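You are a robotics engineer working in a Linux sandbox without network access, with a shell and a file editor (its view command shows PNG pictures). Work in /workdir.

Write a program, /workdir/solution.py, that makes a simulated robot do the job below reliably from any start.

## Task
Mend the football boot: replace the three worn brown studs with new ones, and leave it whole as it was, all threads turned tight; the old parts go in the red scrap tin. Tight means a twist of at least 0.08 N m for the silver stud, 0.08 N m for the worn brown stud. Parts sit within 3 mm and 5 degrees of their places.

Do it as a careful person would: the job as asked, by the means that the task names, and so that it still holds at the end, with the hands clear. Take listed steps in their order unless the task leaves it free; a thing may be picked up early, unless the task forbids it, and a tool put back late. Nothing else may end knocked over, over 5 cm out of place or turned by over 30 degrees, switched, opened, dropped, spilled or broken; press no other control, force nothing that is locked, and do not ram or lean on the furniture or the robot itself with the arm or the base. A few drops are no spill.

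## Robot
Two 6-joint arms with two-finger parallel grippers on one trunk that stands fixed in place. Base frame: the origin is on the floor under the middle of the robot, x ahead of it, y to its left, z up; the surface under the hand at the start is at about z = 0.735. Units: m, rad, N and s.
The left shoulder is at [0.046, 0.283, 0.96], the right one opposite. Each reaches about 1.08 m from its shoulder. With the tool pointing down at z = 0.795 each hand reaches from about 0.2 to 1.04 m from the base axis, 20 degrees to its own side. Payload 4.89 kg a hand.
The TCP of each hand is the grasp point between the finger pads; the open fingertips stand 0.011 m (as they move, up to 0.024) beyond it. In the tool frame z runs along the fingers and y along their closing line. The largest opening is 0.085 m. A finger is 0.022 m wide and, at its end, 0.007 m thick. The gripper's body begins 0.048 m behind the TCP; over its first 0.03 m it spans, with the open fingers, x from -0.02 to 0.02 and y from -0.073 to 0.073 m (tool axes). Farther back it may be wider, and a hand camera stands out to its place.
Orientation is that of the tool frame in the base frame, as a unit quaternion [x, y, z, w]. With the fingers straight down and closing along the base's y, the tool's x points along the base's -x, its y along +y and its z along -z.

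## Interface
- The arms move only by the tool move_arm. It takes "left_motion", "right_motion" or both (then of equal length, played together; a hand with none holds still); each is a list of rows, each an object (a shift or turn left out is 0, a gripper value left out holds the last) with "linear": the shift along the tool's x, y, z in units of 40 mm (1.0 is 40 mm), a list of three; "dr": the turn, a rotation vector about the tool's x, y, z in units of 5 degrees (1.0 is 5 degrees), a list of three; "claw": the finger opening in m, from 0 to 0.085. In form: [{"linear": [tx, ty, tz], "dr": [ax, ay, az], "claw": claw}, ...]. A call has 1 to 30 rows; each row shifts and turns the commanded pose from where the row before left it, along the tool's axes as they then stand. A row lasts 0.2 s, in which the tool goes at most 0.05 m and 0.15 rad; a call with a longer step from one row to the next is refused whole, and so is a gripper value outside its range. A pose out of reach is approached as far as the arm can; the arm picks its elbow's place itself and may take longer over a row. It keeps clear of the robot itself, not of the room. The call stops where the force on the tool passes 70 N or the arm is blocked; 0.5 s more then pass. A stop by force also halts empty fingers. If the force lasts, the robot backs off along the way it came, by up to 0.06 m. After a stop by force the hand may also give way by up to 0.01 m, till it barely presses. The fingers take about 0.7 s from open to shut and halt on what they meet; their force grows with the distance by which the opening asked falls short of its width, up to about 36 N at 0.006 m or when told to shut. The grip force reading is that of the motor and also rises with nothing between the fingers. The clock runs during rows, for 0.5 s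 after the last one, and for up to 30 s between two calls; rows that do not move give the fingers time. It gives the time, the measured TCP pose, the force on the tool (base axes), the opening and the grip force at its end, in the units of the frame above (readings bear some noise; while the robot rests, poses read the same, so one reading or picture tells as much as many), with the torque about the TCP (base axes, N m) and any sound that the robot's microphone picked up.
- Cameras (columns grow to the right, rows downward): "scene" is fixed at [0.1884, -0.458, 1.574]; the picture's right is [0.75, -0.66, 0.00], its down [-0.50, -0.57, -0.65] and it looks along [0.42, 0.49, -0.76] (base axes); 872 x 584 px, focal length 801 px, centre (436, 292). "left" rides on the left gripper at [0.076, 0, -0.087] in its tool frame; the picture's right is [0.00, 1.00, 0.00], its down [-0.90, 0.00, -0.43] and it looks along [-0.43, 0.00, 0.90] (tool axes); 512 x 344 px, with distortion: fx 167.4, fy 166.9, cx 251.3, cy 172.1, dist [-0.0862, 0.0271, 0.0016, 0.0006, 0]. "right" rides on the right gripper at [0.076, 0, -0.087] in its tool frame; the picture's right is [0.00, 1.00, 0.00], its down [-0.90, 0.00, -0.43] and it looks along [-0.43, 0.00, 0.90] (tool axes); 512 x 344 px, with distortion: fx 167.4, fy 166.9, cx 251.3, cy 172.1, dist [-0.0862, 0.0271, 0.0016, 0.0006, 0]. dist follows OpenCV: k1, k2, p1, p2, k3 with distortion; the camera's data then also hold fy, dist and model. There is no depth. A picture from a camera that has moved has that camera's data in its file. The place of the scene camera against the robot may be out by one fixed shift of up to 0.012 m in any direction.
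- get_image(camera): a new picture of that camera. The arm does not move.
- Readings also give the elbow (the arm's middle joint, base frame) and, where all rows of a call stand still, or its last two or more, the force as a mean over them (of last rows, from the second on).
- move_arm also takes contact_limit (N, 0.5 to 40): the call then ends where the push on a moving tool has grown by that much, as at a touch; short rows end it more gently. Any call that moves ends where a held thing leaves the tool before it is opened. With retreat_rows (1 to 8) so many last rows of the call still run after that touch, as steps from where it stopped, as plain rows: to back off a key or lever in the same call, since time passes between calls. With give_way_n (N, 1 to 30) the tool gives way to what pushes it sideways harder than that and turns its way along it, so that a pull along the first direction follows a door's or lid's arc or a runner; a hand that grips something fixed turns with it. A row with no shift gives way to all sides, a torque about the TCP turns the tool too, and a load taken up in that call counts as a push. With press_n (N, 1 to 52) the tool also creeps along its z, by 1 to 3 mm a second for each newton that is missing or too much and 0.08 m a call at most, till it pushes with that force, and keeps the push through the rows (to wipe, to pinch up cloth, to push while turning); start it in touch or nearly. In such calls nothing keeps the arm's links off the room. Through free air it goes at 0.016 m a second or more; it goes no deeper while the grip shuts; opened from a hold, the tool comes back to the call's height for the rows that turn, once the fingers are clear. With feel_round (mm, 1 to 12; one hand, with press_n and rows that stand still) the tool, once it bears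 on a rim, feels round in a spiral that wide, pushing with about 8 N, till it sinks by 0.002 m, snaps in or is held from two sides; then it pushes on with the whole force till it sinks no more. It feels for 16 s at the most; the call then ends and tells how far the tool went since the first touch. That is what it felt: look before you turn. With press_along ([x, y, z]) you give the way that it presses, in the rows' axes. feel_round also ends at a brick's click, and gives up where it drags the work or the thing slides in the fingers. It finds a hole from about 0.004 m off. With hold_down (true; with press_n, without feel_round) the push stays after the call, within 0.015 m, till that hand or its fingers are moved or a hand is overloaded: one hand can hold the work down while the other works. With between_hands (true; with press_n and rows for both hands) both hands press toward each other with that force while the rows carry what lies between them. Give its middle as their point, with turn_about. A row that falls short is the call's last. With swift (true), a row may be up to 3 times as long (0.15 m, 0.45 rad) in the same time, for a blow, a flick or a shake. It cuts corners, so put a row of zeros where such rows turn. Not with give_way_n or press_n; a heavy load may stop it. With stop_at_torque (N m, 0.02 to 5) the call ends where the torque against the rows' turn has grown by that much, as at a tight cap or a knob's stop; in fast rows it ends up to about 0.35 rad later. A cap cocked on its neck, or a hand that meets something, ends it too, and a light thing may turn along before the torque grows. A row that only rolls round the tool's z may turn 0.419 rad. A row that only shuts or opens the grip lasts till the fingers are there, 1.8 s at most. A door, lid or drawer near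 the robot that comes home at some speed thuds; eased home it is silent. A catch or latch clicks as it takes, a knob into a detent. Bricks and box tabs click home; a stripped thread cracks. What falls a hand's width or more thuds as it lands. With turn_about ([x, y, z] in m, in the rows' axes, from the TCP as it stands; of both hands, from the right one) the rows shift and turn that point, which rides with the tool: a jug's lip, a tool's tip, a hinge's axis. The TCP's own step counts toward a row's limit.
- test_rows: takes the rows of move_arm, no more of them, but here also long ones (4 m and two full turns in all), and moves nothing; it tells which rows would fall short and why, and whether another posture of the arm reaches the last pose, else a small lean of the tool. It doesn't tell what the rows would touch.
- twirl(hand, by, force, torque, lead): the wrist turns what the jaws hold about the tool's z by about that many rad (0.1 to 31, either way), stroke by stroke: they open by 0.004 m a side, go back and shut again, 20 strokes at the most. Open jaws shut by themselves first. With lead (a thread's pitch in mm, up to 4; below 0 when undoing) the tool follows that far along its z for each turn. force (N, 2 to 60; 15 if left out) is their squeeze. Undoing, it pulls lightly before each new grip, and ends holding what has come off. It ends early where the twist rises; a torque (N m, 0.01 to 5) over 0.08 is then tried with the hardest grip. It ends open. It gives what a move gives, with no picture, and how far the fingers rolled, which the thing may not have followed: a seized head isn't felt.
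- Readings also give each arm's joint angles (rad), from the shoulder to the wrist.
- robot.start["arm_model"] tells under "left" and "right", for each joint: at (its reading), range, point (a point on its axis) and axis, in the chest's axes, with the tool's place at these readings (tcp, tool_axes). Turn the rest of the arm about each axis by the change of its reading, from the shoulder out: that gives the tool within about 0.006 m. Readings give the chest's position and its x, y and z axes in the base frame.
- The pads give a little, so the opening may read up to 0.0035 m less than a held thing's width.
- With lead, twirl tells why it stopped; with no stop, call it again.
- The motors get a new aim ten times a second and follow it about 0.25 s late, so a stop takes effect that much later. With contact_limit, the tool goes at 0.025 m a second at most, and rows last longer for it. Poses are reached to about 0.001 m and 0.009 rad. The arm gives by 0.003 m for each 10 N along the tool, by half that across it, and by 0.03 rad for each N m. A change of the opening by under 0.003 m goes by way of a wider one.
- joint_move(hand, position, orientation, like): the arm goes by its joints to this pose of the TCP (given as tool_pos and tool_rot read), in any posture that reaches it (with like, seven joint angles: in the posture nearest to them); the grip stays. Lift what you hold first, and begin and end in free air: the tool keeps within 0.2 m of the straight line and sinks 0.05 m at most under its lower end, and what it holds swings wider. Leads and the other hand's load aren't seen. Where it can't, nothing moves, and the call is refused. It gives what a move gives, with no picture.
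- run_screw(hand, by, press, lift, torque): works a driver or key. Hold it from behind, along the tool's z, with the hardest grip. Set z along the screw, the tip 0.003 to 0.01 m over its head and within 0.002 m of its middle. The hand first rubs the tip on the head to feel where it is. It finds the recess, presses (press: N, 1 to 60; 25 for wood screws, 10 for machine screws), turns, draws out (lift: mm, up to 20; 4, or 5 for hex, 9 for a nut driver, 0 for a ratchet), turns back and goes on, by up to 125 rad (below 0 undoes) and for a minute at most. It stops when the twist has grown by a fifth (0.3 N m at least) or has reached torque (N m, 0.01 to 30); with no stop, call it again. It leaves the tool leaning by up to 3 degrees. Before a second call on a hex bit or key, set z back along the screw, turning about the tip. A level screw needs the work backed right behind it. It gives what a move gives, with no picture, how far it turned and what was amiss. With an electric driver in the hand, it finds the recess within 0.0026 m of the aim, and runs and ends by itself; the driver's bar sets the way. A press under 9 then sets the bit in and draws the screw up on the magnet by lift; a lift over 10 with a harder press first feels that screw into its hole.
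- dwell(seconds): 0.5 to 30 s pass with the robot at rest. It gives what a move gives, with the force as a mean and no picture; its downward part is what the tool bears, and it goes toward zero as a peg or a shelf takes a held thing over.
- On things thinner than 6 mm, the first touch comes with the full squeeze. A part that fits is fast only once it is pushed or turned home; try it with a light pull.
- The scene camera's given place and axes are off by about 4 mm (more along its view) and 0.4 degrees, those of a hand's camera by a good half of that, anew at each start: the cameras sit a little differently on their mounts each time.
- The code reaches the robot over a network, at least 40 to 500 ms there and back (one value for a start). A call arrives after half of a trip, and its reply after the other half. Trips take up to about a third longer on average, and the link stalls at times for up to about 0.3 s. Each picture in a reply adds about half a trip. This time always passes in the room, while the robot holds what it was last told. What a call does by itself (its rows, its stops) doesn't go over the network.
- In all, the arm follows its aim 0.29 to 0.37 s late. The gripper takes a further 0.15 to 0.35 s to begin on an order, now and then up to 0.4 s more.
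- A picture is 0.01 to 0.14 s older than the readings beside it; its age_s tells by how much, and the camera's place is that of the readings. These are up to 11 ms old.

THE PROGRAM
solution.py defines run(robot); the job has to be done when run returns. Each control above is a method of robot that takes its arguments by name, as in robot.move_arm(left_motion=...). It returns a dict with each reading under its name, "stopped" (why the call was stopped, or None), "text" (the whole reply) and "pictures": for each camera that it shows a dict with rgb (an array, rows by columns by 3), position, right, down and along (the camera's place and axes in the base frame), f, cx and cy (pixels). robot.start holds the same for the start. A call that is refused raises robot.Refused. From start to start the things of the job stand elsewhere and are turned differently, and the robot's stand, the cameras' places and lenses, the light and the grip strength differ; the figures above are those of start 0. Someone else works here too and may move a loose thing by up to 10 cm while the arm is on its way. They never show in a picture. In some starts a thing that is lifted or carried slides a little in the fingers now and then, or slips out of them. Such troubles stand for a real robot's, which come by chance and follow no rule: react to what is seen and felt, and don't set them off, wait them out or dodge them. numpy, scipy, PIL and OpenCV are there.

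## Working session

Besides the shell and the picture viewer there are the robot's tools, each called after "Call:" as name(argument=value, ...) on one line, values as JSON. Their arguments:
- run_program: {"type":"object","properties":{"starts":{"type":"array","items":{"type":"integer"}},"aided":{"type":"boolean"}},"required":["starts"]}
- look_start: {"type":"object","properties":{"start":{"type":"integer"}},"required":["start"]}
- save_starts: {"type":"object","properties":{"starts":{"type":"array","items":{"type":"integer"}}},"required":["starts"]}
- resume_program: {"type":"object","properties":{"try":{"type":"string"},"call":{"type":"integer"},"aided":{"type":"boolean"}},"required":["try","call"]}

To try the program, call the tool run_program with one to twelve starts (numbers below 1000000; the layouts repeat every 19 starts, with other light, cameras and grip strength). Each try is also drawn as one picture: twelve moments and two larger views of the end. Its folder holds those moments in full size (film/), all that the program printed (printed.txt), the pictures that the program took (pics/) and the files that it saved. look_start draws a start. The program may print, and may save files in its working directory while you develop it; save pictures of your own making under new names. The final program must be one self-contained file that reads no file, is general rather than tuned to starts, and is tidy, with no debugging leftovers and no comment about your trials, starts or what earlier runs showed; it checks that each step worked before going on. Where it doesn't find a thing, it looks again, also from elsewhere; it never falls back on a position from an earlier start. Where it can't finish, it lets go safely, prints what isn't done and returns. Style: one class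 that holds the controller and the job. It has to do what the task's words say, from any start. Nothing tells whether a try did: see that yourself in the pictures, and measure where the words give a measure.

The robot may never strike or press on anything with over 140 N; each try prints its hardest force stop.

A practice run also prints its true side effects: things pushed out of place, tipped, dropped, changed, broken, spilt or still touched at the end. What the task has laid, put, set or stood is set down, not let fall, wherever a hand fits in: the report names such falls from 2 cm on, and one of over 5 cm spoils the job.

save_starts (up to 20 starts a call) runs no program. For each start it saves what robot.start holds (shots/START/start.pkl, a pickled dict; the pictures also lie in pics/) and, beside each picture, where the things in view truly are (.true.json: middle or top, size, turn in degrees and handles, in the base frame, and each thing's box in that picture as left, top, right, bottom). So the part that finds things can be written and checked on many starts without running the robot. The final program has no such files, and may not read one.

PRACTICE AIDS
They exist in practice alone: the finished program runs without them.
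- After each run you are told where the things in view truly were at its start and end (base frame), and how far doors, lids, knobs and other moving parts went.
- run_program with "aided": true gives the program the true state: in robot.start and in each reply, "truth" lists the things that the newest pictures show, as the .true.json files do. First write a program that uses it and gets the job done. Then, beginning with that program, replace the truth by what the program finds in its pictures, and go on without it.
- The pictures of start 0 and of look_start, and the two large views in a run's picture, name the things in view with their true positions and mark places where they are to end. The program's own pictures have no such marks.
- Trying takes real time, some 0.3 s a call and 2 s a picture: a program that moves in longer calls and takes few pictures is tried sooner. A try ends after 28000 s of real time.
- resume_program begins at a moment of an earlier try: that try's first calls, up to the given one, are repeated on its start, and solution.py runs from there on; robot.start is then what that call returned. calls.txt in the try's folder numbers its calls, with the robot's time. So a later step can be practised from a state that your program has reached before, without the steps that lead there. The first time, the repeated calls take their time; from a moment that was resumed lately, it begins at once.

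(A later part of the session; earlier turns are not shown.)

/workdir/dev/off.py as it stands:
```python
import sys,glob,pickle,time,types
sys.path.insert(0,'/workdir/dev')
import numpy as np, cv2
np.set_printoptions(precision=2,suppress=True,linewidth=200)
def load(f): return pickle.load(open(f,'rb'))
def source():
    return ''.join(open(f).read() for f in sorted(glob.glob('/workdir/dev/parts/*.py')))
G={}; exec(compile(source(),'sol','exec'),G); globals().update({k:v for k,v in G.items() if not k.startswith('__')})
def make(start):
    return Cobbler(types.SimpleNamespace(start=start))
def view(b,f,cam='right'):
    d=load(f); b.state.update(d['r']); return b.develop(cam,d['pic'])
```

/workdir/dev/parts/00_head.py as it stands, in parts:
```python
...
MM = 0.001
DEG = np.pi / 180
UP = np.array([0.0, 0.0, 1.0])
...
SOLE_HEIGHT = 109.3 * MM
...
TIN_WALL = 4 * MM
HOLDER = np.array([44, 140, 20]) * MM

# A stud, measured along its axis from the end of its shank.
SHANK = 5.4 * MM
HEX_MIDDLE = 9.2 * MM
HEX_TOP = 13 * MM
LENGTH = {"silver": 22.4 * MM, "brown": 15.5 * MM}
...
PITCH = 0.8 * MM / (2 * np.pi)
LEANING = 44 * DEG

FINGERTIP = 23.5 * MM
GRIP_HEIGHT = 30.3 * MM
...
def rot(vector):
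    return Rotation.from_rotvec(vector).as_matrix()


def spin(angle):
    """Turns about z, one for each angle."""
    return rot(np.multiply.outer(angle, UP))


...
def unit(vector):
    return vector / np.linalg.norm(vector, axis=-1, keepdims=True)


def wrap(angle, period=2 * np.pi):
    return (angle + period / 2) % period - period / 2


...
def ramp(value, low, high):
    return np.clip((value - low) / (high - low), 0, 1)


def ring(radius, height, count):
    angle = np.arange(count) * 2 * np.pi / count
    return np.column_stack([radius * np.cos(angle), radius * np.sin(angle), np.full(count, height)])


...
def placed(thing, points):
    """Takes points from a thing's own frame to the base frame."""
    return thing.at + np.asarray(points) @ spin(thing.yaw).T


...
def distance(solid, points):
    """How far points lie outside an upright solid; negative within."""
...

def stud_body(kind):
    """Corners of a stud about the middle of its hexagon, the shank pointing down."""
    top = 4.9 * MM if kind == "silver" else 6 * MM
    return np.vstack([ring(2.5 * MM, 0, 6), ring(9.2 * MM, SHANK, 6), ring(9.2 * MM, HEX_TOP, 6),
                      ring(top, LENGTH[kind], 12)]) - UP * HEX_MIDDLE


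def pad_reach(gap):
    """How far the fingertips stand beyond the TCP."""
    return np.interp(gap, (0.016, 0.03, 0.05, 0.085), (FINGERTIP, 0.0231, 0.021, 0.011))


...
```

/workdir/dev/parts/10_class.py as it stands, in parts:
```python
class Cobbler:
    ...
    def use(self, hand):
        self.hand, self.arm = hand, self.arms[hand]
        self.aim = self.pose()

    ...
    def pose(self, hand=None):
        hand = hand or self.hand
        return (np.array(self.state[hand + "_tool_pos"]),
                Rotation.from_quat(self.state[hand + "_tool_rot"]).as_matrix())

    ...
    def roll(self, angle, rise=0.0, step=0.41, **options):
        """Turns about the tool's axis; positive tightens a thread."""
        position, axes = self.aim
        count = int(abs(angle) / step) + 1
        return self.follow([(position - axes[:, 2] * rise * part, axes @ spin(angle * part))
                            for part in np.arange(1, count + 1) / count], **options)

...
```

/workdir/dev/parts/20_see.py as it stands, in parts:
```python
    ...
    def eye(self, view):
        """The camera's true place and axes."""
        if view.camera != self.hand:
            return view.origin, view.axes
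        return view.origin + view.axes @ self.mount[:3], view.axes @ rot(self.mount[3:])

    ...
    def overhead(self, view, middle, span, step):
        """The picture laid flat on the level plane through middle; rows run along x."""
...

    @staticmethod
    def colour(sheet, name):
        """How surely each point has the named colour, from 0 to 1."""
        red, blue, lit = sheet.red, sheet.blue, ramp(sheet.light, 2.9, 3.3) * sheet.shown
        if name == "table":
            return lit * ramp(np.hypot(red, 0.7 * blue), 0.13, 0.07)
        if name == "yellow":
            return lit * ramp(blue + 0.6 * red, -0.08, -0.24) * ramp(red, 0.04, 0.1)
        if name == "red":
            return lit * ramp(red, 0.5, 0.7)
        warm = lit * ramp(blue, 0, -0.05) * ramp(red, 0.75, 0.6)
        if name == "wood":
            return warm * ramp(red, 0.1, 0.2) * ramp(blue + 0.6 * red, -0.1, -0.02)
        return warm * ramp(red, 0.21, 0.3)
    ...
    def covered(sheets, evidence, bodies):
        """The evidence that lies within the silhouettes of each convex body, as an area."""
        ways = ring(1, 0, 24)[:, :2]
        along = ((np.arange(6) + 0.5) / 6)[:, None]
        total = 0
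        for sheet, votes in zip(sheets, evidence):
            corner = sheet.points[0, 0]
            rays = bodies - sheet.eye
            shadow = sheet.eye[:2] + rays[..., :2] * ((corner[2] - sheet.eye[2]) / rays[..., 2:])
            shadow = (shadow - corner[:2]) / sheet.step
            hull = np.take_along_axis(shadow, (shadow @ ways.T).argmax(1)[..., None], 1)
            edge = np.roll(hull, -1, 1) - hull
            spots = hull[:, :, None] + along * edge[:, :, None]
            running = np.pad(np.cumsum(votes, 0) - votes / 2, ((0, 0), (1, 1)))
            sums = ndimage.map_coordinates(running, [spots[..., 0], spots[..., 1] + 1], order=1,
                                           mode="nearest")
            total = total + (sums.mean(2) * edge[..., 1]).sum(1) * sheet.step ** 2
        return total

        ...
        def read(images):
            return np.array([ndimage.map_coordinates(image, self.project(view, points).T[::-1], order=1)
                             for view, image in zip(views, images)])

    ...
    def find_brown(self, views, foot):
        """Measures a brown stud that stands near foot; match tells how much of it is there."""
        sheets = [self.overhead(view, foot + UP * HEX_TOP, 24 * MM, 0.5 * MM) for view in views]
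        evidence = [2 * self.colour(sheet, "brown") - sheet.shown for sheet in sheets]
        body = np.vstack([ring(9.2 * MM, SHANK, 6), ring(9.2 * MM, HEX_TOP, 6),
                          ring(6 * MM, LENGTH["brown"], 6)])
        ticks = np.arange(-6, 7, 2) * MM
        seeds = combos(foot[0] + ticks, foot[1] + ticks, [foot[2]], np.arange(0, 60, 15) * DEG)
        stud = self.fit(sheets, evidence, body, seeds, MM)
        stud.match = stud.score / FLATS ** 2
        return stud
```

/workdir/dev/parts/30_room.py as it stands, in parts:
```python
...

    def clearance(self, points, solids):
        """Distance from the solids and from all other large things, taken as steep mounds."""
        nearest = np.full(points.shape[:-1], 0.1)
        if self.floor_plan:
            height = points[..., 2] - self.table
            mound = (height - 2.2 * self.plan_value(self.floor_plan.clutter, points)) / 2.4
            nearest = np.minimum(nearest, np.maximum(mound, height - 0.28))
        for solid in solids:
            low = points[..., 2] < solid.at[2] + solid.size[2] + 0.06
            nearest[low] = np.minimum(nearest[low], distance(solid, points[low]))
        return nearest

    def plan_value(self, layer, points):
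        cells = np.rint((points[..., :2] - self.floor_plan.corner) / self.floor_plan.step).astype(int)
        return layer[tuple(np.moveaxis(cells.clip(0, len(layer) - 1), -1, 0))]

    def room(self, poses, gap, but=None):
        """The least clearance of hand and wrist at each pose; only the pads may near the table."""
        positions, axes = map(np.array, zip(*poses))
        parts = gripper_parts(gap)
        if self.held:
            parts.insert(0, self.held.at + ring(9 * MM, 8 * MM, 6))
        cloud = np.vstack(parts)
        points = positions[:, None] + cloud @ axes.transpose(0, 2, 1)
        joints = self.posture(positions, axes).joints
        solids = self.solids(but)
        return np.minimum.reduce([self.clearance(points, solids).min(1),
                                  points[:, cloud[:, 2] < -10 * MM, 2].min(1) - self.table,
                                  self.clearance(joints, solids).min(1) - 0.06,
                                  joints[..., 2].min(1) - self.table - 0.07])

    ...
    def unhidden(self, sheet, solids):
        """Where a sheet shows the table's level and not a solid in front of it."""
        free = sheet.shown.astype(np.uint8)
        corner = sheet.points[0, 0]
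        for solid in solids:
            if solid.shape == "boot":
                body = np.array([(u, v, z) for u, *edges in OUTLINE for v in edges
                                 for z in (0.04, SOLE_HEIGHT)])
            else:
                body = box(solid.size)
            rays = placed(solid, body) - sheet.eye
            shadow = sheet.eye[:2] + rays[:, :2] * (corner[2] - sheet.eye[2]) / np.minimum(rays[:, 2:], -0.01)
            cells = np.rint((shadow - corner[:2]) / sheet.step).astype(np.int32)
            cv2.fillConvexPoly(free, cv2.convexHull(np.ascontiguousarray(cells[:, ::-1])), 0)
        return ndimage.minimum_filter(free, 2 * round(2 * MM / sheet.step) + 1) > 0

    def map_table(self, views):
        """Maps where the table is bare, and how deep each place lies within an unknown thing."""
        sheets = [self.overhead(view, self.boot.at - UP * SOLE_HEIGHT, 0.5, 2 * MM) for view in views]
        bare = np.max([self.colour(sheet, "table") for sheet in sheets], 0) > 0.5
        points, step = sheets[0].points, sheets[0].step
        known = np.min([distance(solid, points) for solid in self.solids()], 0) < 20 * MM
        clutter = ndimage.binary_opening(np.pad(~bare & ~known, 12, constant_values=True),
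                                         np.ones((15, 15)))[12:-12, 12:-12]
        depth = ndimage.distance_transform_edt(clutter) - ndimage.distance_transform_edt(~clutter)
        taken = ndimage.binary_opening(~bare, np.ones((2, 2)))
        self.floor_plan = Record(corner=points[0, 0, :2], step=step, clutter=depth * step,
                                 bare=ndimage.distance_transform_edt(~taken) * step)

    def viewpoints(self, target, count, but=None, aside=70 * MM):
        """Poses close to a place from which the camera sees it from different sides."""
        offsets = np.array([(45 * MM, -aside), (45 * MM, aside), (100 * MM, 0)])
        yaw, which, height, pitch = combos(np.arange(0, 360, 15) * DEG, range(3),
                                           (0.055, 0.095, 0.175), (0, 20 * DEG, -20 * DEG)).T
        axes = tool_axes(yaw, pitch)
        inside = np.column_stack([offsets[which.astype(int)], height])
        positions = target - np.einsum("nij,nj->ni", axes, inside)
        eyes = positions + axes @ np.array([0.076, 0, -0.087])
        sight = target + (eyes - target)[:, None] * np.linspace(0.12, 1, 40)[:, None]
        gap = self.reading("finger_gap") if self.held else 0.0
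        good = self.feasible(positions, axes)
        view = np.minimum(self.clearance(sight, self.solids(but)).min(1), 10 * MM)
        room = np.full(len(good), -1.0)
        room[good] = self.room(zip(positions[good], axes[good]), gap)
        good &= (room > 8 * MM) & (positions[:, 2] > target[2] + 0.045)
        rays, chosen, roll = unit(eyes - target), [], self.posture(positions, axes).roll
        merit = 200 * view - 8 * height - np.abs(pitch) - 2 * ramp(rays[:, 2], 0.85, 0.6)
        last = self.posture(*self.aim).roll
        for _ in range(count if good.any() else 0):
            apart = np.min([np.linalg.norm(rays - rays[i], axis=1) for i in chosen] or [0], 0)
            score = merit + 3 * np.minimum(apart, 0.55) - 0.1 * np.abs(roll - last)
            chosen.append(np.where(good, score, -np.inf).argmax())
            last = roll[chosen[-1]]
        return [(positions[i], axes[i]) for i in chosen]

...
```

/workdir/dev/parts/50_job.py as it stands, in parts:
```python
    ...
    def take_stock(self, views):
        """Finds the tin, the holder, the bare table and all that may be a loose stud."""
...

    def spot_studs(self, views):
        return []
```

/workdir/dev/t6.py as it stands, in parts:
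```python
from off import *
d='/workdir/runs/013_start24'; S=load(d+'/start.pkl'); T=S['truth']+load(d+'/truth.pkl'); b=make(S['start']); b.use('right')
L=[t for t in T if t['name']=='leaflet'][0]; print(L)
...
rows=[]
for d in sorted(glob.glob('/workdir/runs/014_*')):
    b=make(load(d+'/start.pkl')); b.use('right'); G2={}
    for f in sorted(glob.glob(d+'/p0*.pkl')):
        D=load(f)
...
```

View /workdir/dev/m.png

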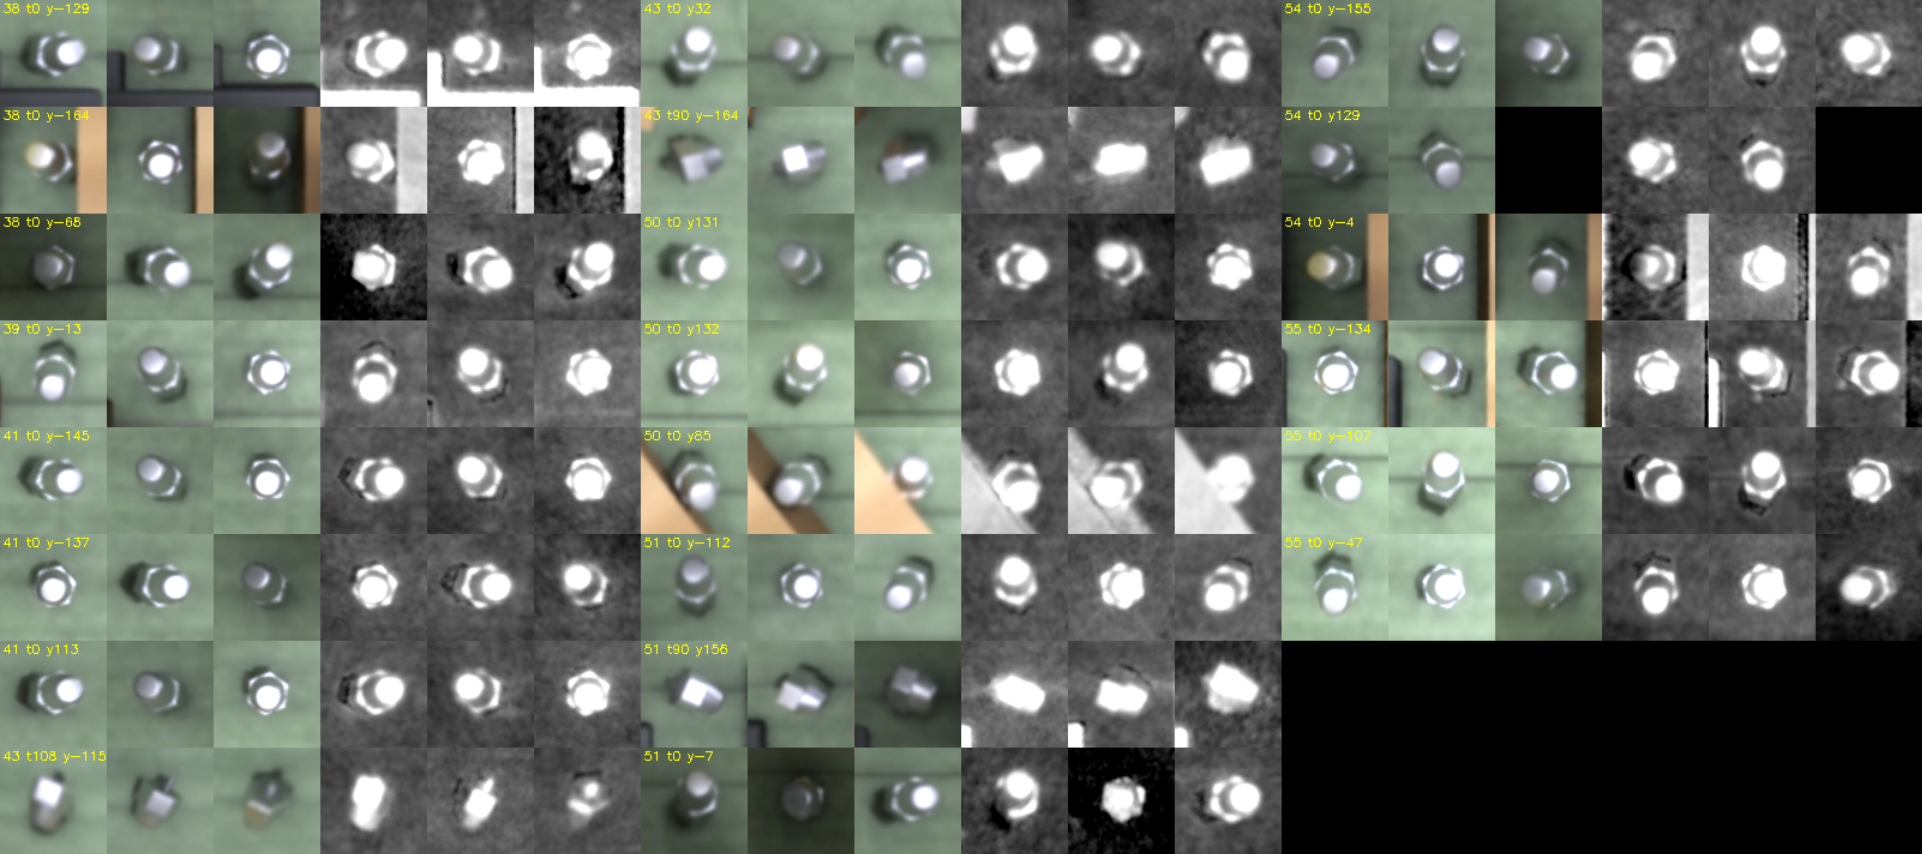

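View /workdir/dev/m2.png

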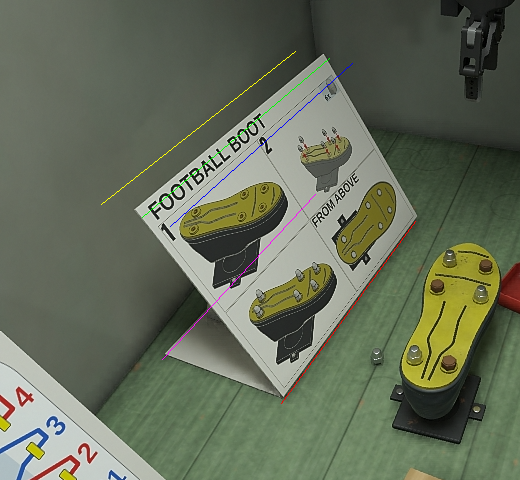

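```bash
cd /workdir/dev; python3 - <<'E'
s=open('parts/00_head.py').read()
i=s.index('def stud_body('); j=s.index('def pad_reach(')
s=s[:i]+'''def stud_faces(kind):
    """The faces of a stud's shank, hexagon and cone, about the hexagon's middle: corners, normal."""
    top = 4.9 * MM if kind == "silver" else 6 * MM
    pieces = []
    for (r0, z0), (r1, z1), count in (((2.5 * MM, 0), (2.5 * MM, SHANK), 12),
                                      ((9.2 * MM, SHANK), (9.2 * MM, HEX_TOP), 6),
                                      ((7.2 * MM, HEX_TOP), (top, LENGTH[kind]), 18)):
        low, high = ring(r0, z0 - HEX_MIDDLE, count), ring(r1, z1 - HEX_MIDDLE, count)
        sides = np.stack([np.roll(low, 1, 0), low, high, np.roll(high, 1, 0)], 1)
        normals = unit(np.cross(sides[:, 1] - sides[:, 0], sides[:, 2] - sides[:, 1]))
        pieces.append([(low, -UP), (high, UP), *zip(sides, normals)])
    return pieces


def stud_corners(kind):
    return np.vstack([corners for piece in stud_faces(kind) for corners, _ in piece[:2]])


'''+s[j:]
s=s.replace("LEANING = 44 * DEG\n","""LEANING = 44 * DEG
RESTING = {"silver": np.array([0, 44, 90, 108, 180]) * DEG, "brown": np.array([0, 44, 90, 180]) * DEG}
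""")
open('parts/00_head.py','w').write(s)

s=open('parts/20_see.py').read()
s=s.replace('''        body = np.vstack([ring(9.2 * MM, SHANK, 6), ring(9.2 * MM, HEX_TOP, 6),
                          ring(6 * MM, LENGTH["brown"], 6)])
''','''        body = stud_corners("brown") + UP * HEX_MIDDLE
''')
s=s.replace('''            rays = bodies - sheet.eye
            shadow = sheet.eye[:2] + rays[..., :2] * ((corner[2] - sheet.eye[2]) / rays[..., 2:])
            shadow = (shadow - corner[:2]) / sheet.step
''','''            shadow = self.cast(sheet, bodies)
''').replace('''            corner = sheet.points[0, 0]
            shadow = self.cast''','''            shadow = self.cast''').replace('''    @staticmethod
    def covered(sheets''','''    @staticmethod
    def cast(sheet, points):
        """The rows and columns of a sheet in which points appear."""
        corner, rays = sheet.points[0, 0], points - sheet.eye
        scale = (corner[2] - sheet.eye[2]) / np.minimum(rays[..., 2:], -0.01)
        return (sheet.eye[:2] + rays[..., :2] * scale - corner[:2]) / sheet.step

    def paint(self, sheet, image, points, value):
        """Fills the silhouette of a convex body."""
        cells = np.rint(16 * self.cast(sheet, points)[:, ::-1]).astype(np.int32)
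        cv2.fillConvexPoly(image, cv2.convexHull(np.ascontiguousarray(cells)), value, shift=4)

    def covered(self, sheets''')
open('parts/20_see.py','w').write(s)

s=open('parts/30_room.py').read()
s=s.replace('''        corner = sheet.points[0, 0]
        for solid''','''        for solid''')
i=s.index('            rays = placed(solid, body)'); j=s.index('        return ndimage.minimum_filter')
s=s[:i]+'            self.paint(sheet, free, placed(solid, body), 0)\n'+s[j:]
i=s.index('    def clearance('); j=s.index('    def room(')
s=s[:i]+'''    def clearance(self, points, solids):
        """Distance from the solids and from whatever else stands on the bench."""
        nearest = np.full(points.shape[:-1], 0.1)
        if self.floor_plan:
            height = points[..., 2] - self.table
            level = np.searchsorted(LEVELS, height).clip(1, len(LEVELS)) - 1
            beside = self.floor_plan.clutter[(level, *self.plan_cells(points))]
            nearest = np.minimum(nearest, np.maximum(beside, height - LEVELS[-1]))
        for solid in solids:
            low = points[..., 2] < solid.at[2] + solid.size[2] + 0.06
            nearest[low] = np.minimum(nearest[low], distance(solid, points[low]))
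        return nearest

    def plan_cells(self, points):
        cells = np.rint((points[..., :2] - self.floor_plan.corner) / self.floor_plan.step).astype(int)
        return tuple(np.moveaxis(cells.clip(0, len(self.floor_plan.bare) - 1), -1, 0))

'''+s[j:]
i=s.index('    def map_table('); j=s.index('    def viewpoints(')
s=s[:i]+'''    def map_table(self, views):
        """Maps the bare table. Other large things are taken to rise as steeply as a propped leaflet."""
        middle = self.boot.at - UP * SOLE_HEIGHT
        sheets = [self.overhead(view, middle, 0.5, 2 * MM) for view in views]
        bare = np.max([self.colour(sheet, "table") for sheet in sheets], 0) > 0.5
        points, step, size = sheets[0].points, sheets[0].step, len(bare)
        known = np.min([distance(solid, points) for solid in self.solids()], 0) < 20 * MM
        clutter = cv2.morphologyEx((~bare & ~known).astype(np.float32), cv2.MORPH_OPEN, np.ones((15, 15)))
        hidden = sum(cv2.warpAffine(clutter, cv2.getRotationMatrix2D((size // 2,) * 2, 0, 1 / part),
                                    clutter.shape) for part in np.linspace(0.005, 1, 200)) / 200
        height = 2 * hidden * np.linalg.norm(points - middle, axis=2)
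        height = np.maximum(height, ndimage.maximum_filter(height, 9) - 20 * MM) * (clutter + 0.99 > 0)

        def away(taken):
            return step * (ndimage.distance_transform_edt(~taken) - ndimage.distance_transform_edt(taken))

        self.floor_plan = Record(corner=points[0, 0, :2], step=step,
                                 clutter=np.array([away(height > level + MM) for level in LEVELS]),
                                 bare=away(ndimage.binary_opening(~bare, np.ones((2, 2)))))

'''.replace(" * (clutter + 0.99 > 0)","")+s[j:]
open('parts/30_room.py','w').write(s)
s=open('parts/00_head.py').read()
s=s.replace("HOLDER = np.array([44, 140, 20]) * MM\n","HOLDER = np.array([44, 140, 20]) * MM\nLEVELS = np.arange(0, 281, 20) * MM\n")
open('parts/00_head.py','w').write(s)
s=open('parts/50_job.py').read()
s=s.replace('''    def spot_studs(self, views):
        return []

''','')
open('parts/50_job.py','w').write(s)
E
cat > parts/40_studs.py <<'E'
    # ---- Loose studs

    def stud_evidence(self, sheet, kind, free):
        """How much each point looks like a stud and not like the surface round it."""
        if kind == "brown":
            return self.colour(sheet, "brown") * free
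        size = 2 * round(16 * MM / sheet.step) + 1
        tint = [np.where(free, layer, np.median(layer[free]) if free.any() else 0)
                for layer in (sheet.red, sheet.blue)]
        red, blue = (layer - cv2.medianBlur((128 + 200 * layer).clip(0, 255).astype(np.uint8), size) / 200
                     + 0.64 for layer in tint)
        return ramp(np.hypot(red, blue), 0.015, 0.12) * ramp(red + blue.clip(0), 0, 0.04) * free

    def spot_studs(self, views):
        """Small things on the table that may be studs, the likeliest first."""
        solids, middle = self.solids(), self.boot.at + UP * (HEX_TOP - SOLE_HEIGHT)
        sums, weight = {"silver": 0, "brown": 0}, 0.3
        for view in views:
            sheet = self.overhead(view, middle, 0.45, 1.5 * MM)
            free = self.unhidden(sheet, solids)
            free &= ~ndimage.maximum_filter(self.colour(sheet, "red") > 0.3, 7)
            seen = [ndimage.uniform_filter(free.astype(float), size) for size in (9, 27)]
            trust = seen[0] ** 2 * unit(sheet.eye - sheet.points)[..., 2] ** 4
            weight = weight + trust
            for kind in sums:
                evidence = self.stud_evidence(sheet, kind, free)
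                inner, outer = (ndimage.uniform_filter(evidence, size) / (part + 0.05)
                                for size, part in zip((9, 27), seen))
                sums[kind] = sums[kind] + trust * (inner - 1.5 * outer)
        clear = self.floor_plan.clutter[(0, *self.plan_cells(sheet.points))] > 8 * MM
        best = np.maximum(sums["silver"], 1.5 * sums["brown"]) / weight * clear
        peaks = np.argwhere((best == ndimage.maximum_filter(best, 17)) & (best > 0.15))
        studs = [Record(at=sheet.points[cell], ground=self.table, score=best[cell], tries=0,
                        kind="brown" if 1.5 * sums["brown"][cell] > sums["silver"][cell] else "silver")
                 for cell in map(tuple, peaks)]
        return sorted(studs, key=lambda stud: -stud.score)

    def draw_stud(self, sheet, pieces, middle, axes, mirror):
        """The evidence that a stud would give. A bright one shows where it does not mirror the table."""
        image = np.zeros(sheet.red.shape, np.float32)
        ray = unit(middle - sheet.eye)
        for piece in pieces if ray @ axes[:, 2] < 0 else pieces[::-1]:
            for corners, normal in piece:
                normal = axes @ normal
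                if normal @ ray < 0:
                    rise = ray[2] - 2 * (ray @ normal) * normal[2]
                    value = np.interp(rise, (-0.9, -0.2, 0.1), (0.1, 0.4, 0.9)) if mirror else 1.0
                    self.paint(sheet, image, middle + corners @ axes.T, float(value))
        return cv2.GaussianBlur(image, (0, 0), 1.2 * MM / sheet.step)

    def measure_stud(self, views, stud, span=40 * MM):
        """Finds just where and how a stud rests near the place where it was thought to be."""
        middle = np.append(stud.at[:2], stud.ground + HEX_MIDDLE)
        pieces, corners, solids = stud_faces(stud.kind), stud_corners(stud.kind), self.solids(stud)
        scenes = []
        for view in views:
            sheet = self.overhead(view, middle, span + 26 * MM, 0.5 * MM)
            free = self.unhidden(sheet, solids)
            scenes.append((self.overhead(view, middle, 26 * MM, 0.5 * MM), free.astype(np.float32),
                           self.stud_evidence(sheet, stud.kind, free).astype(np.float32)))
        found = []
        for tilt in RESTING[stud.kind]:
            for yaw in np.arange(0, 60 if np.sin(tilt) < 0.1 else 360, 7.5) * DEG:
                axes = spin(yaw) @ rot((0, tilt, 0)) @ spin(np.pi / 2)
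                centre = np.append(middle[:2], stud.ground - (corners @ axes[2]).min())
                gain = expected = 0
                for sheet, free, evidence in scenes:
                    image = self.draw_stud(sheet, pieces, centre, axes, stud.kind == "silver")
                    expected = expected + cv2.matchTemplate(free, image ** 2, cv2.TM_CCORR)
                    gain = gain + 2 * cv2.matchTemplate(evidence, image, cv2.TM_CCORR)
                gain = gain - expected
                cell = np.unravel_index(gain.argmax(), gain.shape)
                at = centre + np.append(np.array(cell) * 0.5 * MM - span, 0)
                found.append(Record(at=at, tilt=tilt, yaw=yaw, gain=gain[cell],
                                    match=gain[cell] / (expected[cell] + 100)))
        return sorted(found, key=lambda pose: -pose.gain)

E
cat > t7.py <<'E'
from off import *
def world(b,D):
    b.mount=D['mount']; b.table=D['table']
    for k,v in pickle.loads(D['world']).items(): setattr(b,k,v)
for d in sorted(glob.glob('/workdir/runs/014_*')):
    b=make(load(d+'/start.pkl')); b.use('right'); G2={}; sv=[]
    for f in sorted(glob.glob(d+'/p0*.pkl')):
        D=load(f)
        if not D['tag']: sv.append(f); continue
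        world(b,D); G2.setdefault(D['tag'],[]).append(view(b,f))
    true=b.loose
    for k,V in G2.items():
        t=eval(k); s=min(b.loose,key=lambda s:np.linalg.norm(s.at-t[0])); s.kind='silver'; t0=time.time()
        F=b.measure_stud(V,s); f=F[0]
        alt=[x for x in F if x.tilt!=f.tilt or (0.1<f.tilt<3 and abs(wrap(x.yaw-f.yaw))>0.6)][0]
        print(d[-2:],'true t',t[2],'y',t[1],'| t',round(f.tilt/DEG),'y',round(f.yaw/DEG),'dy',round(wrap(f.yaw/DEG+90-t[1],60)),'err',(f.at-t[0])[:2]*1000,'match %.2f gain %.0f'%(f.match,f.gain),'alt',round(alt.tilt/DEG),round(alt.yaw/DEG),'%.0f'%alt.gain,'%.1fs'%(time.time()-t0))
    V=[view(b,f) for f in sv]; t0=time.time(); b.take_stock(V)
    print('    spots %.0fs'%(time.time()-t0),[(s.kind[0],round(s.score,2),int(min(np.linalg.norm((s.at-x.at)[:2]) for x in true)*1000)) if min(np.linalg.norm((s.at-x.at)[:2]) for x in true)<0.01 else (s.kind[0],round(s.score,2),((s.at-b.boot.at)[:2]*1000).round()) for s in b.loose][:8].__repr__().replace('np.float64','').replace('array',''))
E
python3 t7.py
```

```text
38 true t 0 y -129.0 | t 180 y 15 dy -6 err [0.5 0.5] match 1.44 gain 2651 alt 90 278 2463 7.8s
38 true t 0 y -164.0 | t 180 y 45 dy -1 err [0.5 1.5] match 1.48 gain 2815 alt 44 255 2771 7.8s
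38 true t 0 y -68.0 | t 180 y 15 dy -7 err [1. 1.] match 1.35 gain 2585 alt 44 180 2386 8.6s
    spots 10s [('s', (0.53), 1), ('s', (0.45), ([  96., -171.])), ('s', (0.39), 3), ('s', (0.37), 2), ('s', (0.34), ([ -64., -214.])), ('s', (0.33), ([ 152., -310.])), ('s', (0.23), ([-246.,  221.])), ('s', (0.23), ([  93., -270.]))]
39 true t 0 y -13.0 | t 180 y 15 dy -2 err [-0.5  0. ] match 1.14 gain 2175 alt 44 210 1994 8.3s
    spots 9s [('s', (0.55), 2), ('s', (0.51), 0), ('s', (0.45), 0), ('s', (0.44), ([  96., -169.])), ('s', (0.41), ([ -60., -216.])), ('s', (0.37), ([ 152., -310.])), ('s', (0.28), ([179., 152.])), ('s', (0.25), ([  93., -268.]))]
41 true t 0 y -145.0 | t 180 y 0 dy -5 err [-1.  1.] match 1.19 gain 2278 alt 44 98 2031 9.7s
41 true t 0 y -137.0 | t 180 y 15 dy 2 err [-1.  1.] match 1.11 gain 2105 alt 0 7 1951 8.2s
41 true t 0 y 113.0 | t 180 y 30 dy 7 err [-1.   0.5] match 1.13 gain 2146 alt 0 15 1989 7.8s
    spots 9s [('s', (0.58), 1), ('s', (0.56), 1), ('s', (0.55), 1), ('s', (0.33), ([ -64., -214.])), ('s', (0.24), ([-102.,  335.])), ('s', (0.23), ([-27., 291.])), ('s', (0.23), ([-246.,  219.])), ('s', (0.22), ([  0., 290.]))]
43 true t 108 y -115.0 | t 90 y 338 dy 2 err [-1.5 -0.5] match 1.28 gain 2160 alt 108 338 2128 6.7s
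43 true t 0 y 32.0 | t 180 y 0 dy -2 err [ 1.  -0.5] match 1.30 gain 2366 alt 44 30 2261 5.9s
43 true t 90 y -164.0 | t 90 y 105 dy -1 err [ 1. -3.] match 1.61 gain 2859 alt 90 278 2655 6.4s
    spots 10s [('s', (0.51), 1), ('s', (0.5), 0), ('s', (0.47), 1), ('s', (0.44), ([  96., -169.])), ('b', (0.42), ([ -60., -216.])), ('s', (0.23), ([  93., -268.])), ('s', (0.22), ([-55., 296.])), ('s', (0.21), ([93., 98.]))]
50 true t 0 y 131.0 | t 180 y 38 dy -4 err [-1.   1.5] match 1.31 gain 2485 alt 44 98 2247 7.2s
50 true t 0 y 132.0 | t 180 y 45 dy 3 err [-0.5  1.5] match 1.38 gain 2679 alt 90 322 2396 7.7s
50 true t 0 y 85.0 | t 180 y 52 dy -2 err [-1.  2.] match 1.24 gain 1476 alt 90 188 1429 7.3s
    spots 9s [('s', (0.57), 3), ('s', (0.52), 2), ('s', (0.51), 2), ('s', (0.43), ([ -61., -214.])), ('s', (0.42), ([  96., -169.])), ('s', (0.37), ([ 150., -310.])), ('s', (0.23), ([ 152., -264.])), ('s', (0.22), ([  92., -268.]))]
51 true t 0 y -112.0 | t 180 y 38 dy 0 err [-0.5  0. ] match 1.29 gain 2407 alt 44 315 2201 7.4s
51 true t 90 y 156.0 | t 90 y 75 dy 9 err [-1.5 -1.5] match 1.48 gain 2753 alt 44 255 2652 7.1s
51 true t 0 y -7.0 | t 180 y 22 dy 0 err [-1.   1.5] match 1.36 gain 2572 alt 90 0 2404 7.5s
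    spots 9s [('s', (0.55), 1), ('s', (0.52), 2), ('s', (0.44), 4), ('s', (0.44), ([  96., -171.])), ('s', (0.43), ([ -61., -214.])), ('s', (0.37), ([ 150., -310.])), ('s', (0.26), ([  92., -268.])), ('b', (0.23), ([227., 347.]))]
54 true t 0 y -155.0 | t 180 y 52 dy -2 err [1. 1.] match 1.30 gain 2416 alt 44 300 2301 7.2s
54 true t 0 y 129.0 | t 180 y 0 dy 21 err [0.5 1. ] match 1.27 gain 1609 alt 44 150 1526 4.6s
54 true t 0 y -4.0 | t 180 y 30 dy 4 err [0.5 1. ] match 1.37 gain 2596 alt 44 262 2501 6.8s
    spots 8s [('s', (0.51), 0), ('s', (0.43), ([ -61., -214.])), ('s', (0.42), ([  96., -169.])), ('s', (0.42), 3), ('s', (0.32), ([ 150., -309.])), ('s', (0.3), 2), ('s', (0.3), ([101., 158.])), ('s', (0.24), ([ 15., 365.]))]
55 true t 0 y -134.0 | t 180 y 15 dy -1 err [-1.   1.5] match 1.33 gain 2528 alt 44 248 2369 7.2s
55 true t 0 y -107.0 | t 180 y 45 dy 2 err [-0.5  1. ] match 1.18 gain 2253 alt 44 188 2068 6.7s
55 true t 0 y -47.0 | t 180 y 38 dy -6 err [-1.  1.] match 1.18 gain 2228 alt 44 292 2173 7.0s
    spots 8s [('s', (0.54), 1), ('s', (0.52), 3), ('s', (0.45), ([  96., -169.])), ('s', (0.44), 0), ('s', (0.4), ([ -61., -214.])), ('s', (0.36), ([ 152., -310.])), ('s', (0.26), ([  92., -268.])), ('s', (0.25), ([-34., 291.]))]
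```

```bash
cd /workdir/dev; cat > t8.py <<'E'
from off import *
def world(b,D):
    b.mount=D['mount']; b.table=D['table']
    for k,v in pickle.loads(D['world']).items(): setattr(b,k,v)
rows=[]
for d in sorted(glob.glob('/workdir/runs/014_*')):
    if d[-2:] not in ('41','43','51','38'): continue
    b=make(load(d+'/start.pkl')); b.use('right'); G2={}
    for f in sorted(glob.glob(d+'/p0*.pkl')):
        D=load(f)
        if D['tag']: world(b,D); G2.setdefault(D['tag'],[]).append(view(b,f))
    for n,(k,V) in enumerate(G2.items()):
        t=eval(k)
        if t[2]==0 and n!=1: continue
        c=np.array(t[0]); tilt=t[2]*DEG; yaw=(t[1]+90)*DEG
        if t[1]==-164 and tilt: yaw+=np.pi
        if t[1]==156: yaw+=np.pi
        axes=spin(yaw)@rot((0,tilt,0))@spin(np.pi/2); c=c-axes[:,2]*0.002; c[2]=0.735-(stud_corners('silver')@axes[2]).min()
        r=[]
        for v in V:
            s=b.overhead(v,c,0.018,0.00025); g=s.light-(s.red+s.blue)/3
            im=np.clip(np.exp(np.dstack([g+s.blue-.15,g,g+s.red-.15]))/180,0,1)
            e=np.hypot(s.red-np.median(s.red),s.blue-np.median(s.blue))/0.22
            p=b.draw_stud(s,stud_faces('silver'),c,axes,True)
            r+=[im,np.dstack([e]*3).clip(0,1),np.dstack([p]*3)]
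        rows.append(np.hstack(r))
cv2.imwrite('m.png',cv2.resize((np.vstack(rows)*255).astype(np.uint8),None,fx=1.3,fy=1.3))
E
python3 t8.py
```

```text
(no output)
```

View /workdir/dev/m.png

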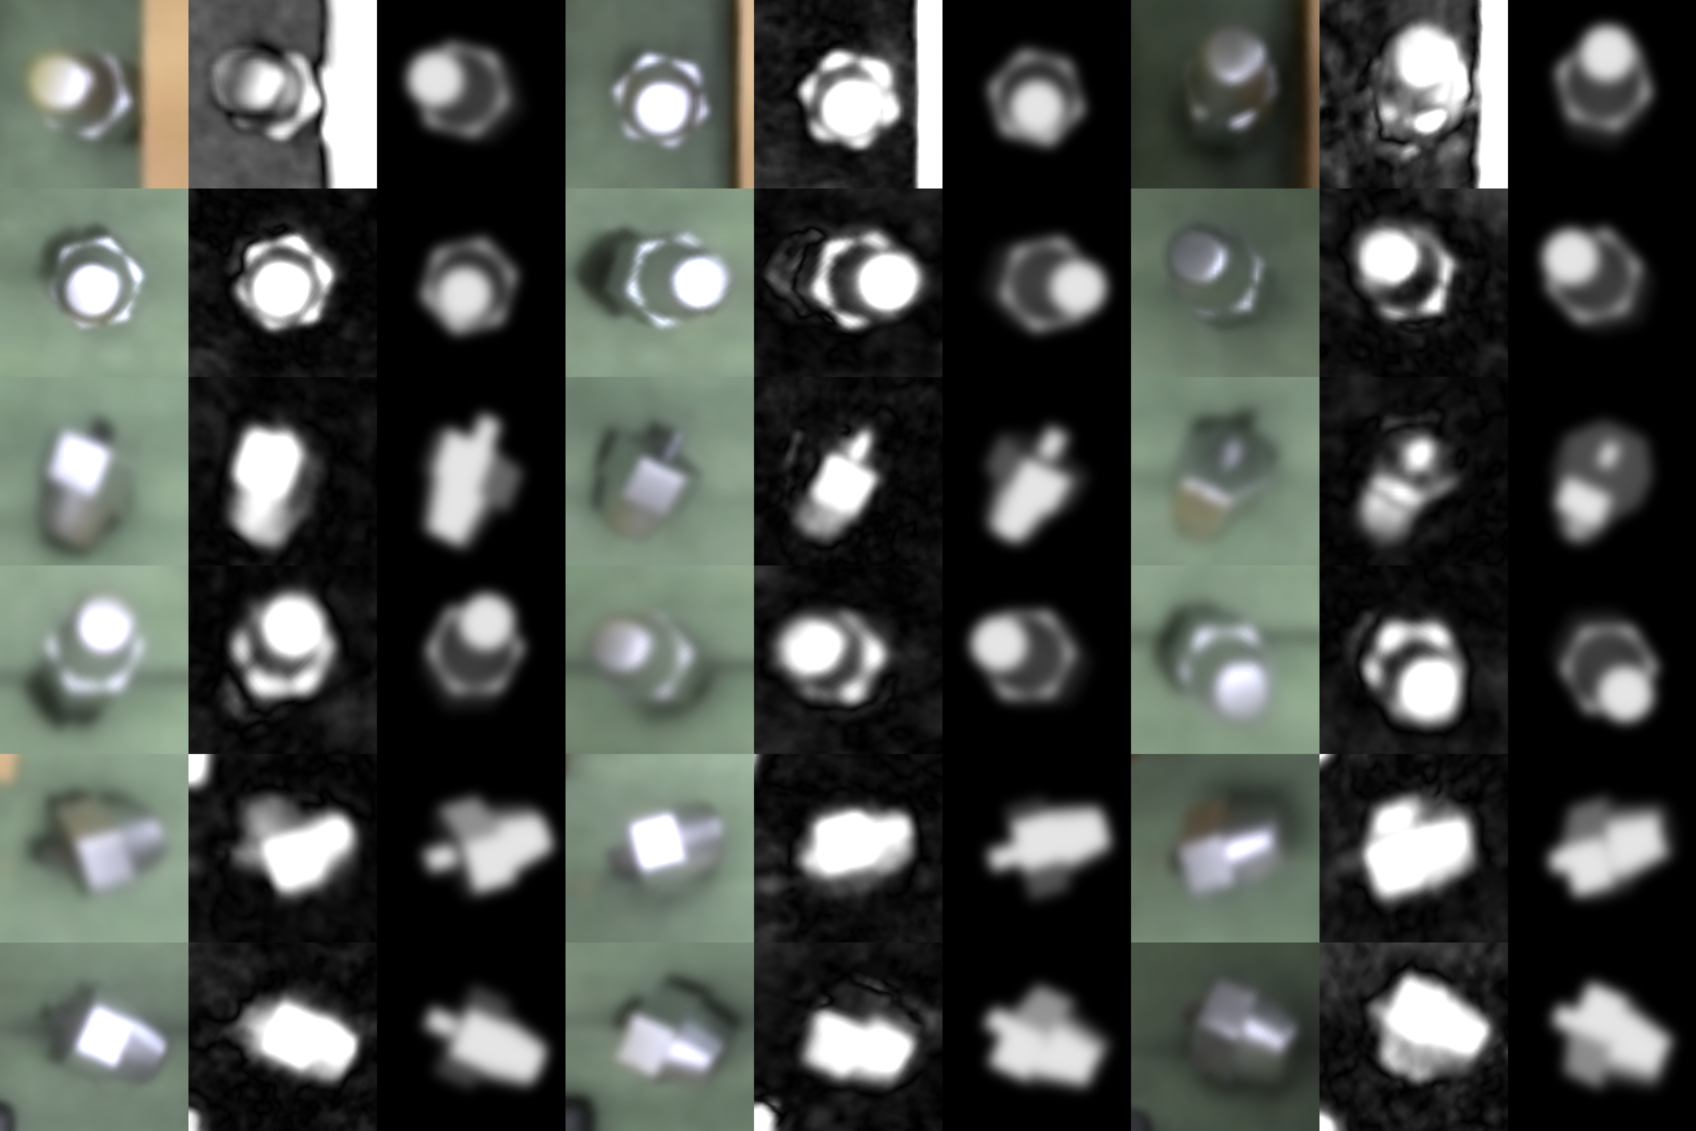

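```bash
cd /workdir/dev; cat > parts/40_studs.py <<'E'
    # ---- Loose studs

    @staticmethod
    def off_tint(sheet, free):
        """The colours of a sheet against those of the surface close by."""
        size = 2 * round(18 * MM / sheet.step) + 1
        layers = []
        for layer in (sheet.red, sheet.blue):
            filled = np.where(free, layer, np.median(layer[free]) if free.any() else 0)
            usual = cv2.medianBlur((128 + 100 * filled).clip(0, 255).round().astype(np.uint8), size)
            layers.append(filled - (usual / 100 - 1.28))
        return layers

    def spot_studs(self, views):
        """Small things on the table that may be studs, the likeliest first."""
        solids, middle = self.solids(), self.boot.at + UP * (HEX_TOP - SOLE_HEIGHT)
        sums, weight = {"silver": 0, "brown": 0}, 0.3
        for view in views:
            sheet = self.overhead(view, middle, 0.45, 1.5 * MM)
            free = self.unhidden(sheet, solids)
            free &= ~ndimage.maximum_filter(self.colour(sheet, "red") > 0.3, 7)
            seen = [ndimage.uniform_filter(free.astype(float), size) for size in (9, 27)]
            trust = seen[0] ** 2 * unit(sheet.eye - sheet.points)[..., 2] ** 4
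            weight = weight + trust
            red, blue = self.off_tint(sheet, free)
            for kind, evidence in (("silver", ramp(np.minimum(red, 2 * blue), 0.02, 0.12)),
                                   ("brown", ramp(red, 0.2, 0.35) * ramp(blue, 0, -0.05))):
                inner, outer = (ndimage.uniform_filter(evidence, size) / (part + 0.05)
                                for size, part in zip((9, 27), seen))
                sums[kind] = sums[kind] + trust * (inner - 1.5 * outer)
        clear = self.floor_plan.clutter[(0, *self.plan_cells(sheet.points))] > 8 * MM
        best = np.maximum(sums["silver"], sums["brown"]) / weight * clear
        peaks = np.argwhere((best == ndimage.maximum_filter(best, 17)) & (best > 0.12))
        studs = [Record(at=sheet.points[cell], ground=self.table, score=best[cell], tries=0,
                        kind=max(sums, key=lambda kind: sums[kind][cell]))
                 for cell in map(tuple, peaks)]
        return sorted(studs, key=lambda stud: -stud.score)

    def draw_stud(self, sheet, pieces, middle, axes, mirror):
        """How a stud would stand out. A silver one does so where it does not mirror the table."""
        image = np.zeros(sheet.red.shape, np.float32)
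        ray = unit(middle - sheet.eye)
        for index in (0, 1, 2) if ray @ axes[:, 2] < 0 else (2, 1, 0):
            corners, faces, normals = pieces[index]
            cells = np.rint(16 * self.cast(sheet, middle + corners @ axes.T)[:, ::-1]).astype(np.int32)
            facing = normals @ (ray @ axes)
            shine = np.interp(ray[2] - 2 * facing * (normals @ axes[2]), SH[0], SH[1])
            shine = np.minimum(shine, 1 if index else SH[2]) if mirror else np.ones(len(faces))
            for face in np.flatnonzero(facing < 0):
                cv2.fillConvexPoly(image, cells[faces[face]], shine[face], shift=4)
        return 1 - np.exp(-SH[3] * cv2.GaussianBlur(image, (0, 0), SH[4] * MM / sheet.step))

    def measure_stud(self, views, stud, span=30 * MM):
        """Finds just where and how a stud rests near the place where it was thought to be."""
        step, solids = 0.6 * MM, self.solids(stud)
        middle = np.append(stud.at[:2], stud.ground + HEX_MIDDLE)
        pieces, corners = stud_faces(stud.kind), stud_corners(stud.kind)
        scenes = []
        for view in views:
            sheet = self.overhead(view, middle, span + 21 * MM, step)
            free = self.unhidden(sheet, solids)
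            evidence = ramp(np.hypot(*self.off_tint(sheet, free)), 0.02, SH[5])
            scenes.append((self.overhead(view, middle, 21 * MM, step), free.astype(np.float32),
                           evidence.astype(np.float32)))
        found = []
        for tilt in RESTING[stud.kind]:
            for yaw in np.arange(0, 60 if np.sin(tilt) < 0.1 else 360, 7.5) * DEG:
                axes = spin(yaw) @ rot((0, tilt, 0)) @ spin(np.pi / 2)
                centre = np.append(middle[:2], stud.ground - (corners @ axes[2]).min())
                gain = expected = 0
                for sheet, free, evidence in scenes:
                    image = self.draw_stud(sheet, pieces, centre, axes, stud.kind == "silver")
                    expected = expected + cv2.matchTemplate(free, image ** 2, cv2.TM_CCORR)
                    gain = gain + 2 * cv2.matchTemplate(evidence, image, cv2.TM_CCORR)
                gain = gain - expected
                cell = np.unravel_index(gain.argmax(), gain.shape)
                near = tuple(slice(first, first + len(image)) for first in cell)
                present = sum((evidence[near] ** 2).sum() for _, _, evidence in scenes)
                found.append(Record(at=centre + np.append(np.array(cell) * step - span, 0), tilt=tilt,
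                                    yaw=yaw, gain=gain[cell], ratio=present / expected[cell],
                                    match=gain[cell] / (max(present, expected[cell]) + 20)))
        return sorted(found, key=lambda pose: -pose.gain)

E
python3 - <<'E'
s=open('parts/00_head.py').read()
i=s.index('def stud_faces('); j=s.index('def pad_reach(')
s=s[:i]+'''SH=[(-0.9,-0.2,0.1),(0.02,0.15,1.0),0.3,3.0,1.1,0.22]
def stud_faces(kind):
    """Corners, faces and normals of a stud's shank, hexagon and cone, about the hexagon's middle."""
    top = 4.9 * MM if kind == "silver" else 6 * MM
    pieces = []
    for (r0, z0), (r1, z1), count in (((2.5 * MM, 0), (2.5 * MM, SHANK), 12),
                                      ((9.2 * MM, SHANK), (9.2 * MM, HEX_TOP), 6),
                                      ((7.2 * MM, HEX_TOP), (top, LENGTH[kind]), 18)):
        corners = np.vstack([ring(r0, z0 - HEX_MIDDLE, count), ring(r1, z1 - HEX_MIDDLE, count)])
        low = np.arange(count)
        sides = np.column_stack([np.roll(low, 1), low, low + count, np.roll(low, 1) + count])
        edges = np.diff(corners[sides], axis=1)
        normals = np.vstack([-UP, UP, unit(np.cross(edges[:, 0], edges[:, 1]))])
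        pieces.append((corners, [low, low + count, *sides], normals))
    return pieces


def stud_corners(kind):
    return np.vstack([corners for corners, _, _ in stud_faces(kind)])


'''+s[j:]
open('parts/00_head.py','w').write(s)
E
sed -i "s/'match %.2f gain %.0f'%(f.match,f.gain)/'match %.2f ratio %.2f gain %.0f'%(f.match,f.ratio,f.gain)/; s/\[:8\]/[:6]/" t7.py; python3 t7.py
```

```text
38 true t 0 y -129.0 | t 0 y 15 dy -6 err [0.6 0.6] match 0.87 ratio 1.57 gain 1416 alt 90 262 1267 1.6s
38 true t 0 y -164.0 | t 44 y 262 dy -24 err [0.6 5.4] match 0.69 ratio 1.32 gain 1459 alt 108 90 1405 1.6s
38 true t 0 y -68.0 | t 0 y 15 dy -7 err [0.6 0.6] match 0.86 ratio 1.50 gain 1410 alt 44 315 1141 1.5s
    spots 7s [('s', (0.43), 1), ('s', (0.35), 1), ('s', (0.3), 2), ('s', (0.15), ([ 128., -214.])), ('s', (0.15), ([240., 296.])), ('s', (0.13), ([138., 423.]))]
39 true t 0 y -13.0 | t 0 y 15 dy -2 err [-0.6  0. ] match 0.88 ratio 1.14 gain 1119 alt 90 202 804 1.7s
    spots 7s [('s', (0.43), 1), ('s', (0.39), 1), ('s', (0.37), 2), ('s', (0.22), ([179., 152.])), ('s', (0.16), ([240., 297.])), ('s', (0.12), ([137., 422.]))]
41 true t 0 y -145.0 | t 0 y 7 dy 2 err [-1.2  0.6] match 0.88 ratio 1.20 gain 1173 alt 90 240 892 1.5s
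41 true t 0 y -137.0 | t 0 y 15 dy 2 err [-0.6  0.6] match 0.88 ratio 1.14 gain 1100 alt 90 248 771 1.8s
41 true t 0 y 113.0 | t 0 y 22 dy 0 err [-1.2  0.6] match 0.89 ratio 1.19 gain 1163 alt 90 255 830 1.9s
    spots 9s [('s', (0.43), 1), ('s', (0.39), 1), ('s', (0.37), 1), ('s', (0.13), ([137., 423.]))]
43 true t 108 y -115.0 | t 108 y 338 dy 2 err [-2.4  0. ] match 0.73 ratio 0.86 gain 910 alt 90 338 768 1.7s
43 true t 0 y 32.0 | t 0 y 0 dy -2 err [ 0.6 -0.6] match 0.86 ratio 1.23 gain 1153 alt 44 15 889 1.7s
43 true t 90 y -164.0 | t 90 y 98 dy -8 err [ 0.6 -3.6] match 0.93 ratio 1.09 gain 1620 alt 108 98 1566 1.7s
    spots 8s [('s', (0.47), 1), ('s', (0.38), 1), ('s', (0.37), 0), ('b', (0.17), ([ -60., -214.])), ('s', (0.16), ([239., 296.]))]
50 true t 0 y 131.0 | t 0 y 45 dy 4 err [-0.6  1.2] match 0.90 ratio 1.26 gain 1266 alt 90 240 971 1.7s
50 true t 0 y 132.0 | t 0 y 45 dy 3 err [-0.6  1.2] match 0.90 ratio 1.30 gain 1316 alt 90 330 1115 1.6s
50 true t 0 y 85.0 | t 0 y 45 dy -10 err [0.6 0. ] match 0.87 ratio 1.48 gain 731 alt 108 345 666 1.6s
    spots 8s [('s', (0.48), 3), ('s', (0.47), 2), ('s', (0.46), 1), ('s', (0.16), ([243., 297.])), ('s', (0.15), ([ 152., -264.]))]
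51 true t 0 y -112.0 | t 0 y 38 dy 0 err [-0.6  0. ] match 0.89 ratio 1.24 gain 1202 alt 90 330 942 1.7s
51 true t 90 y 156.0 | t 90 y 75 dy 9 err [-1.8 -1.8] match 0.88 ratio 0.99 gain 1509 alt 44 255 1476 1.7s
51 true t 0 y -7.0 | t 0 y 22 dy 0 err [-0.6  1.2] match 0.84 ratio 1.54 gain 1400 alt 44 30 1214 1.6s
    spots 8s [('s', (0.49), 1), ('s', (0.41), 0), ('s', (0.28), 4), ('s', (0.15), ([240., 296.]))]
54 true t 0 y -155.0 | t 0 y 52 dy -2 err [0.6 0.6] match 0.88 ratio 1.21 gain 1167 alt 44 105 907 1.6s
54 true t 0 y 129.0 | t 0 y 45 dy 6 err [0.6 0.6] match 0.87 ratio 1.23 gain 781 alt 44 135 653 1.1s
54 true t 0 y -4.0 | t 0 y 22 dy -4 err [0.6 0.6] match 0.73 ratio 1.61 gain 1289 alt 44 278 1073 1.6s
    spots 8s [('s', (0.45), 0), ('s', (0.42), 1), ('s', (0.32), 2), ('s', (0.22), ([101., 158.])), ('s', (0.14), ([140., 423.]))]
55 true t 0 y -134.0 | t 0 y 15 dy -1 err [-1.2  1.2] match 0.85 ratio 1.37 gain 1286 alt 90 248 1121 1.8s
55 true t 0 y -107.0 | t 0 y 45 dy 2 err [-0.6  0.6] match 0.87 ratio 1.23 gain 1190 alt 90 195 866 1.7s
55 true t 0 y -47.0 | t 0 y 45 dy 2 err [-0.6  0.6] match 0.87 ratio 1.21 gain 1158 alt 44 128 884 1.7s
    spots 8s [('s', (0.35), 1), ('s', (0.3), 1), ('s', (0.3), 2), ('s', (0.14), ([128., 153.])), ('s', (0.13), ([240., 296.])), ('s', (0.12), ([140., 420.]))]
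```

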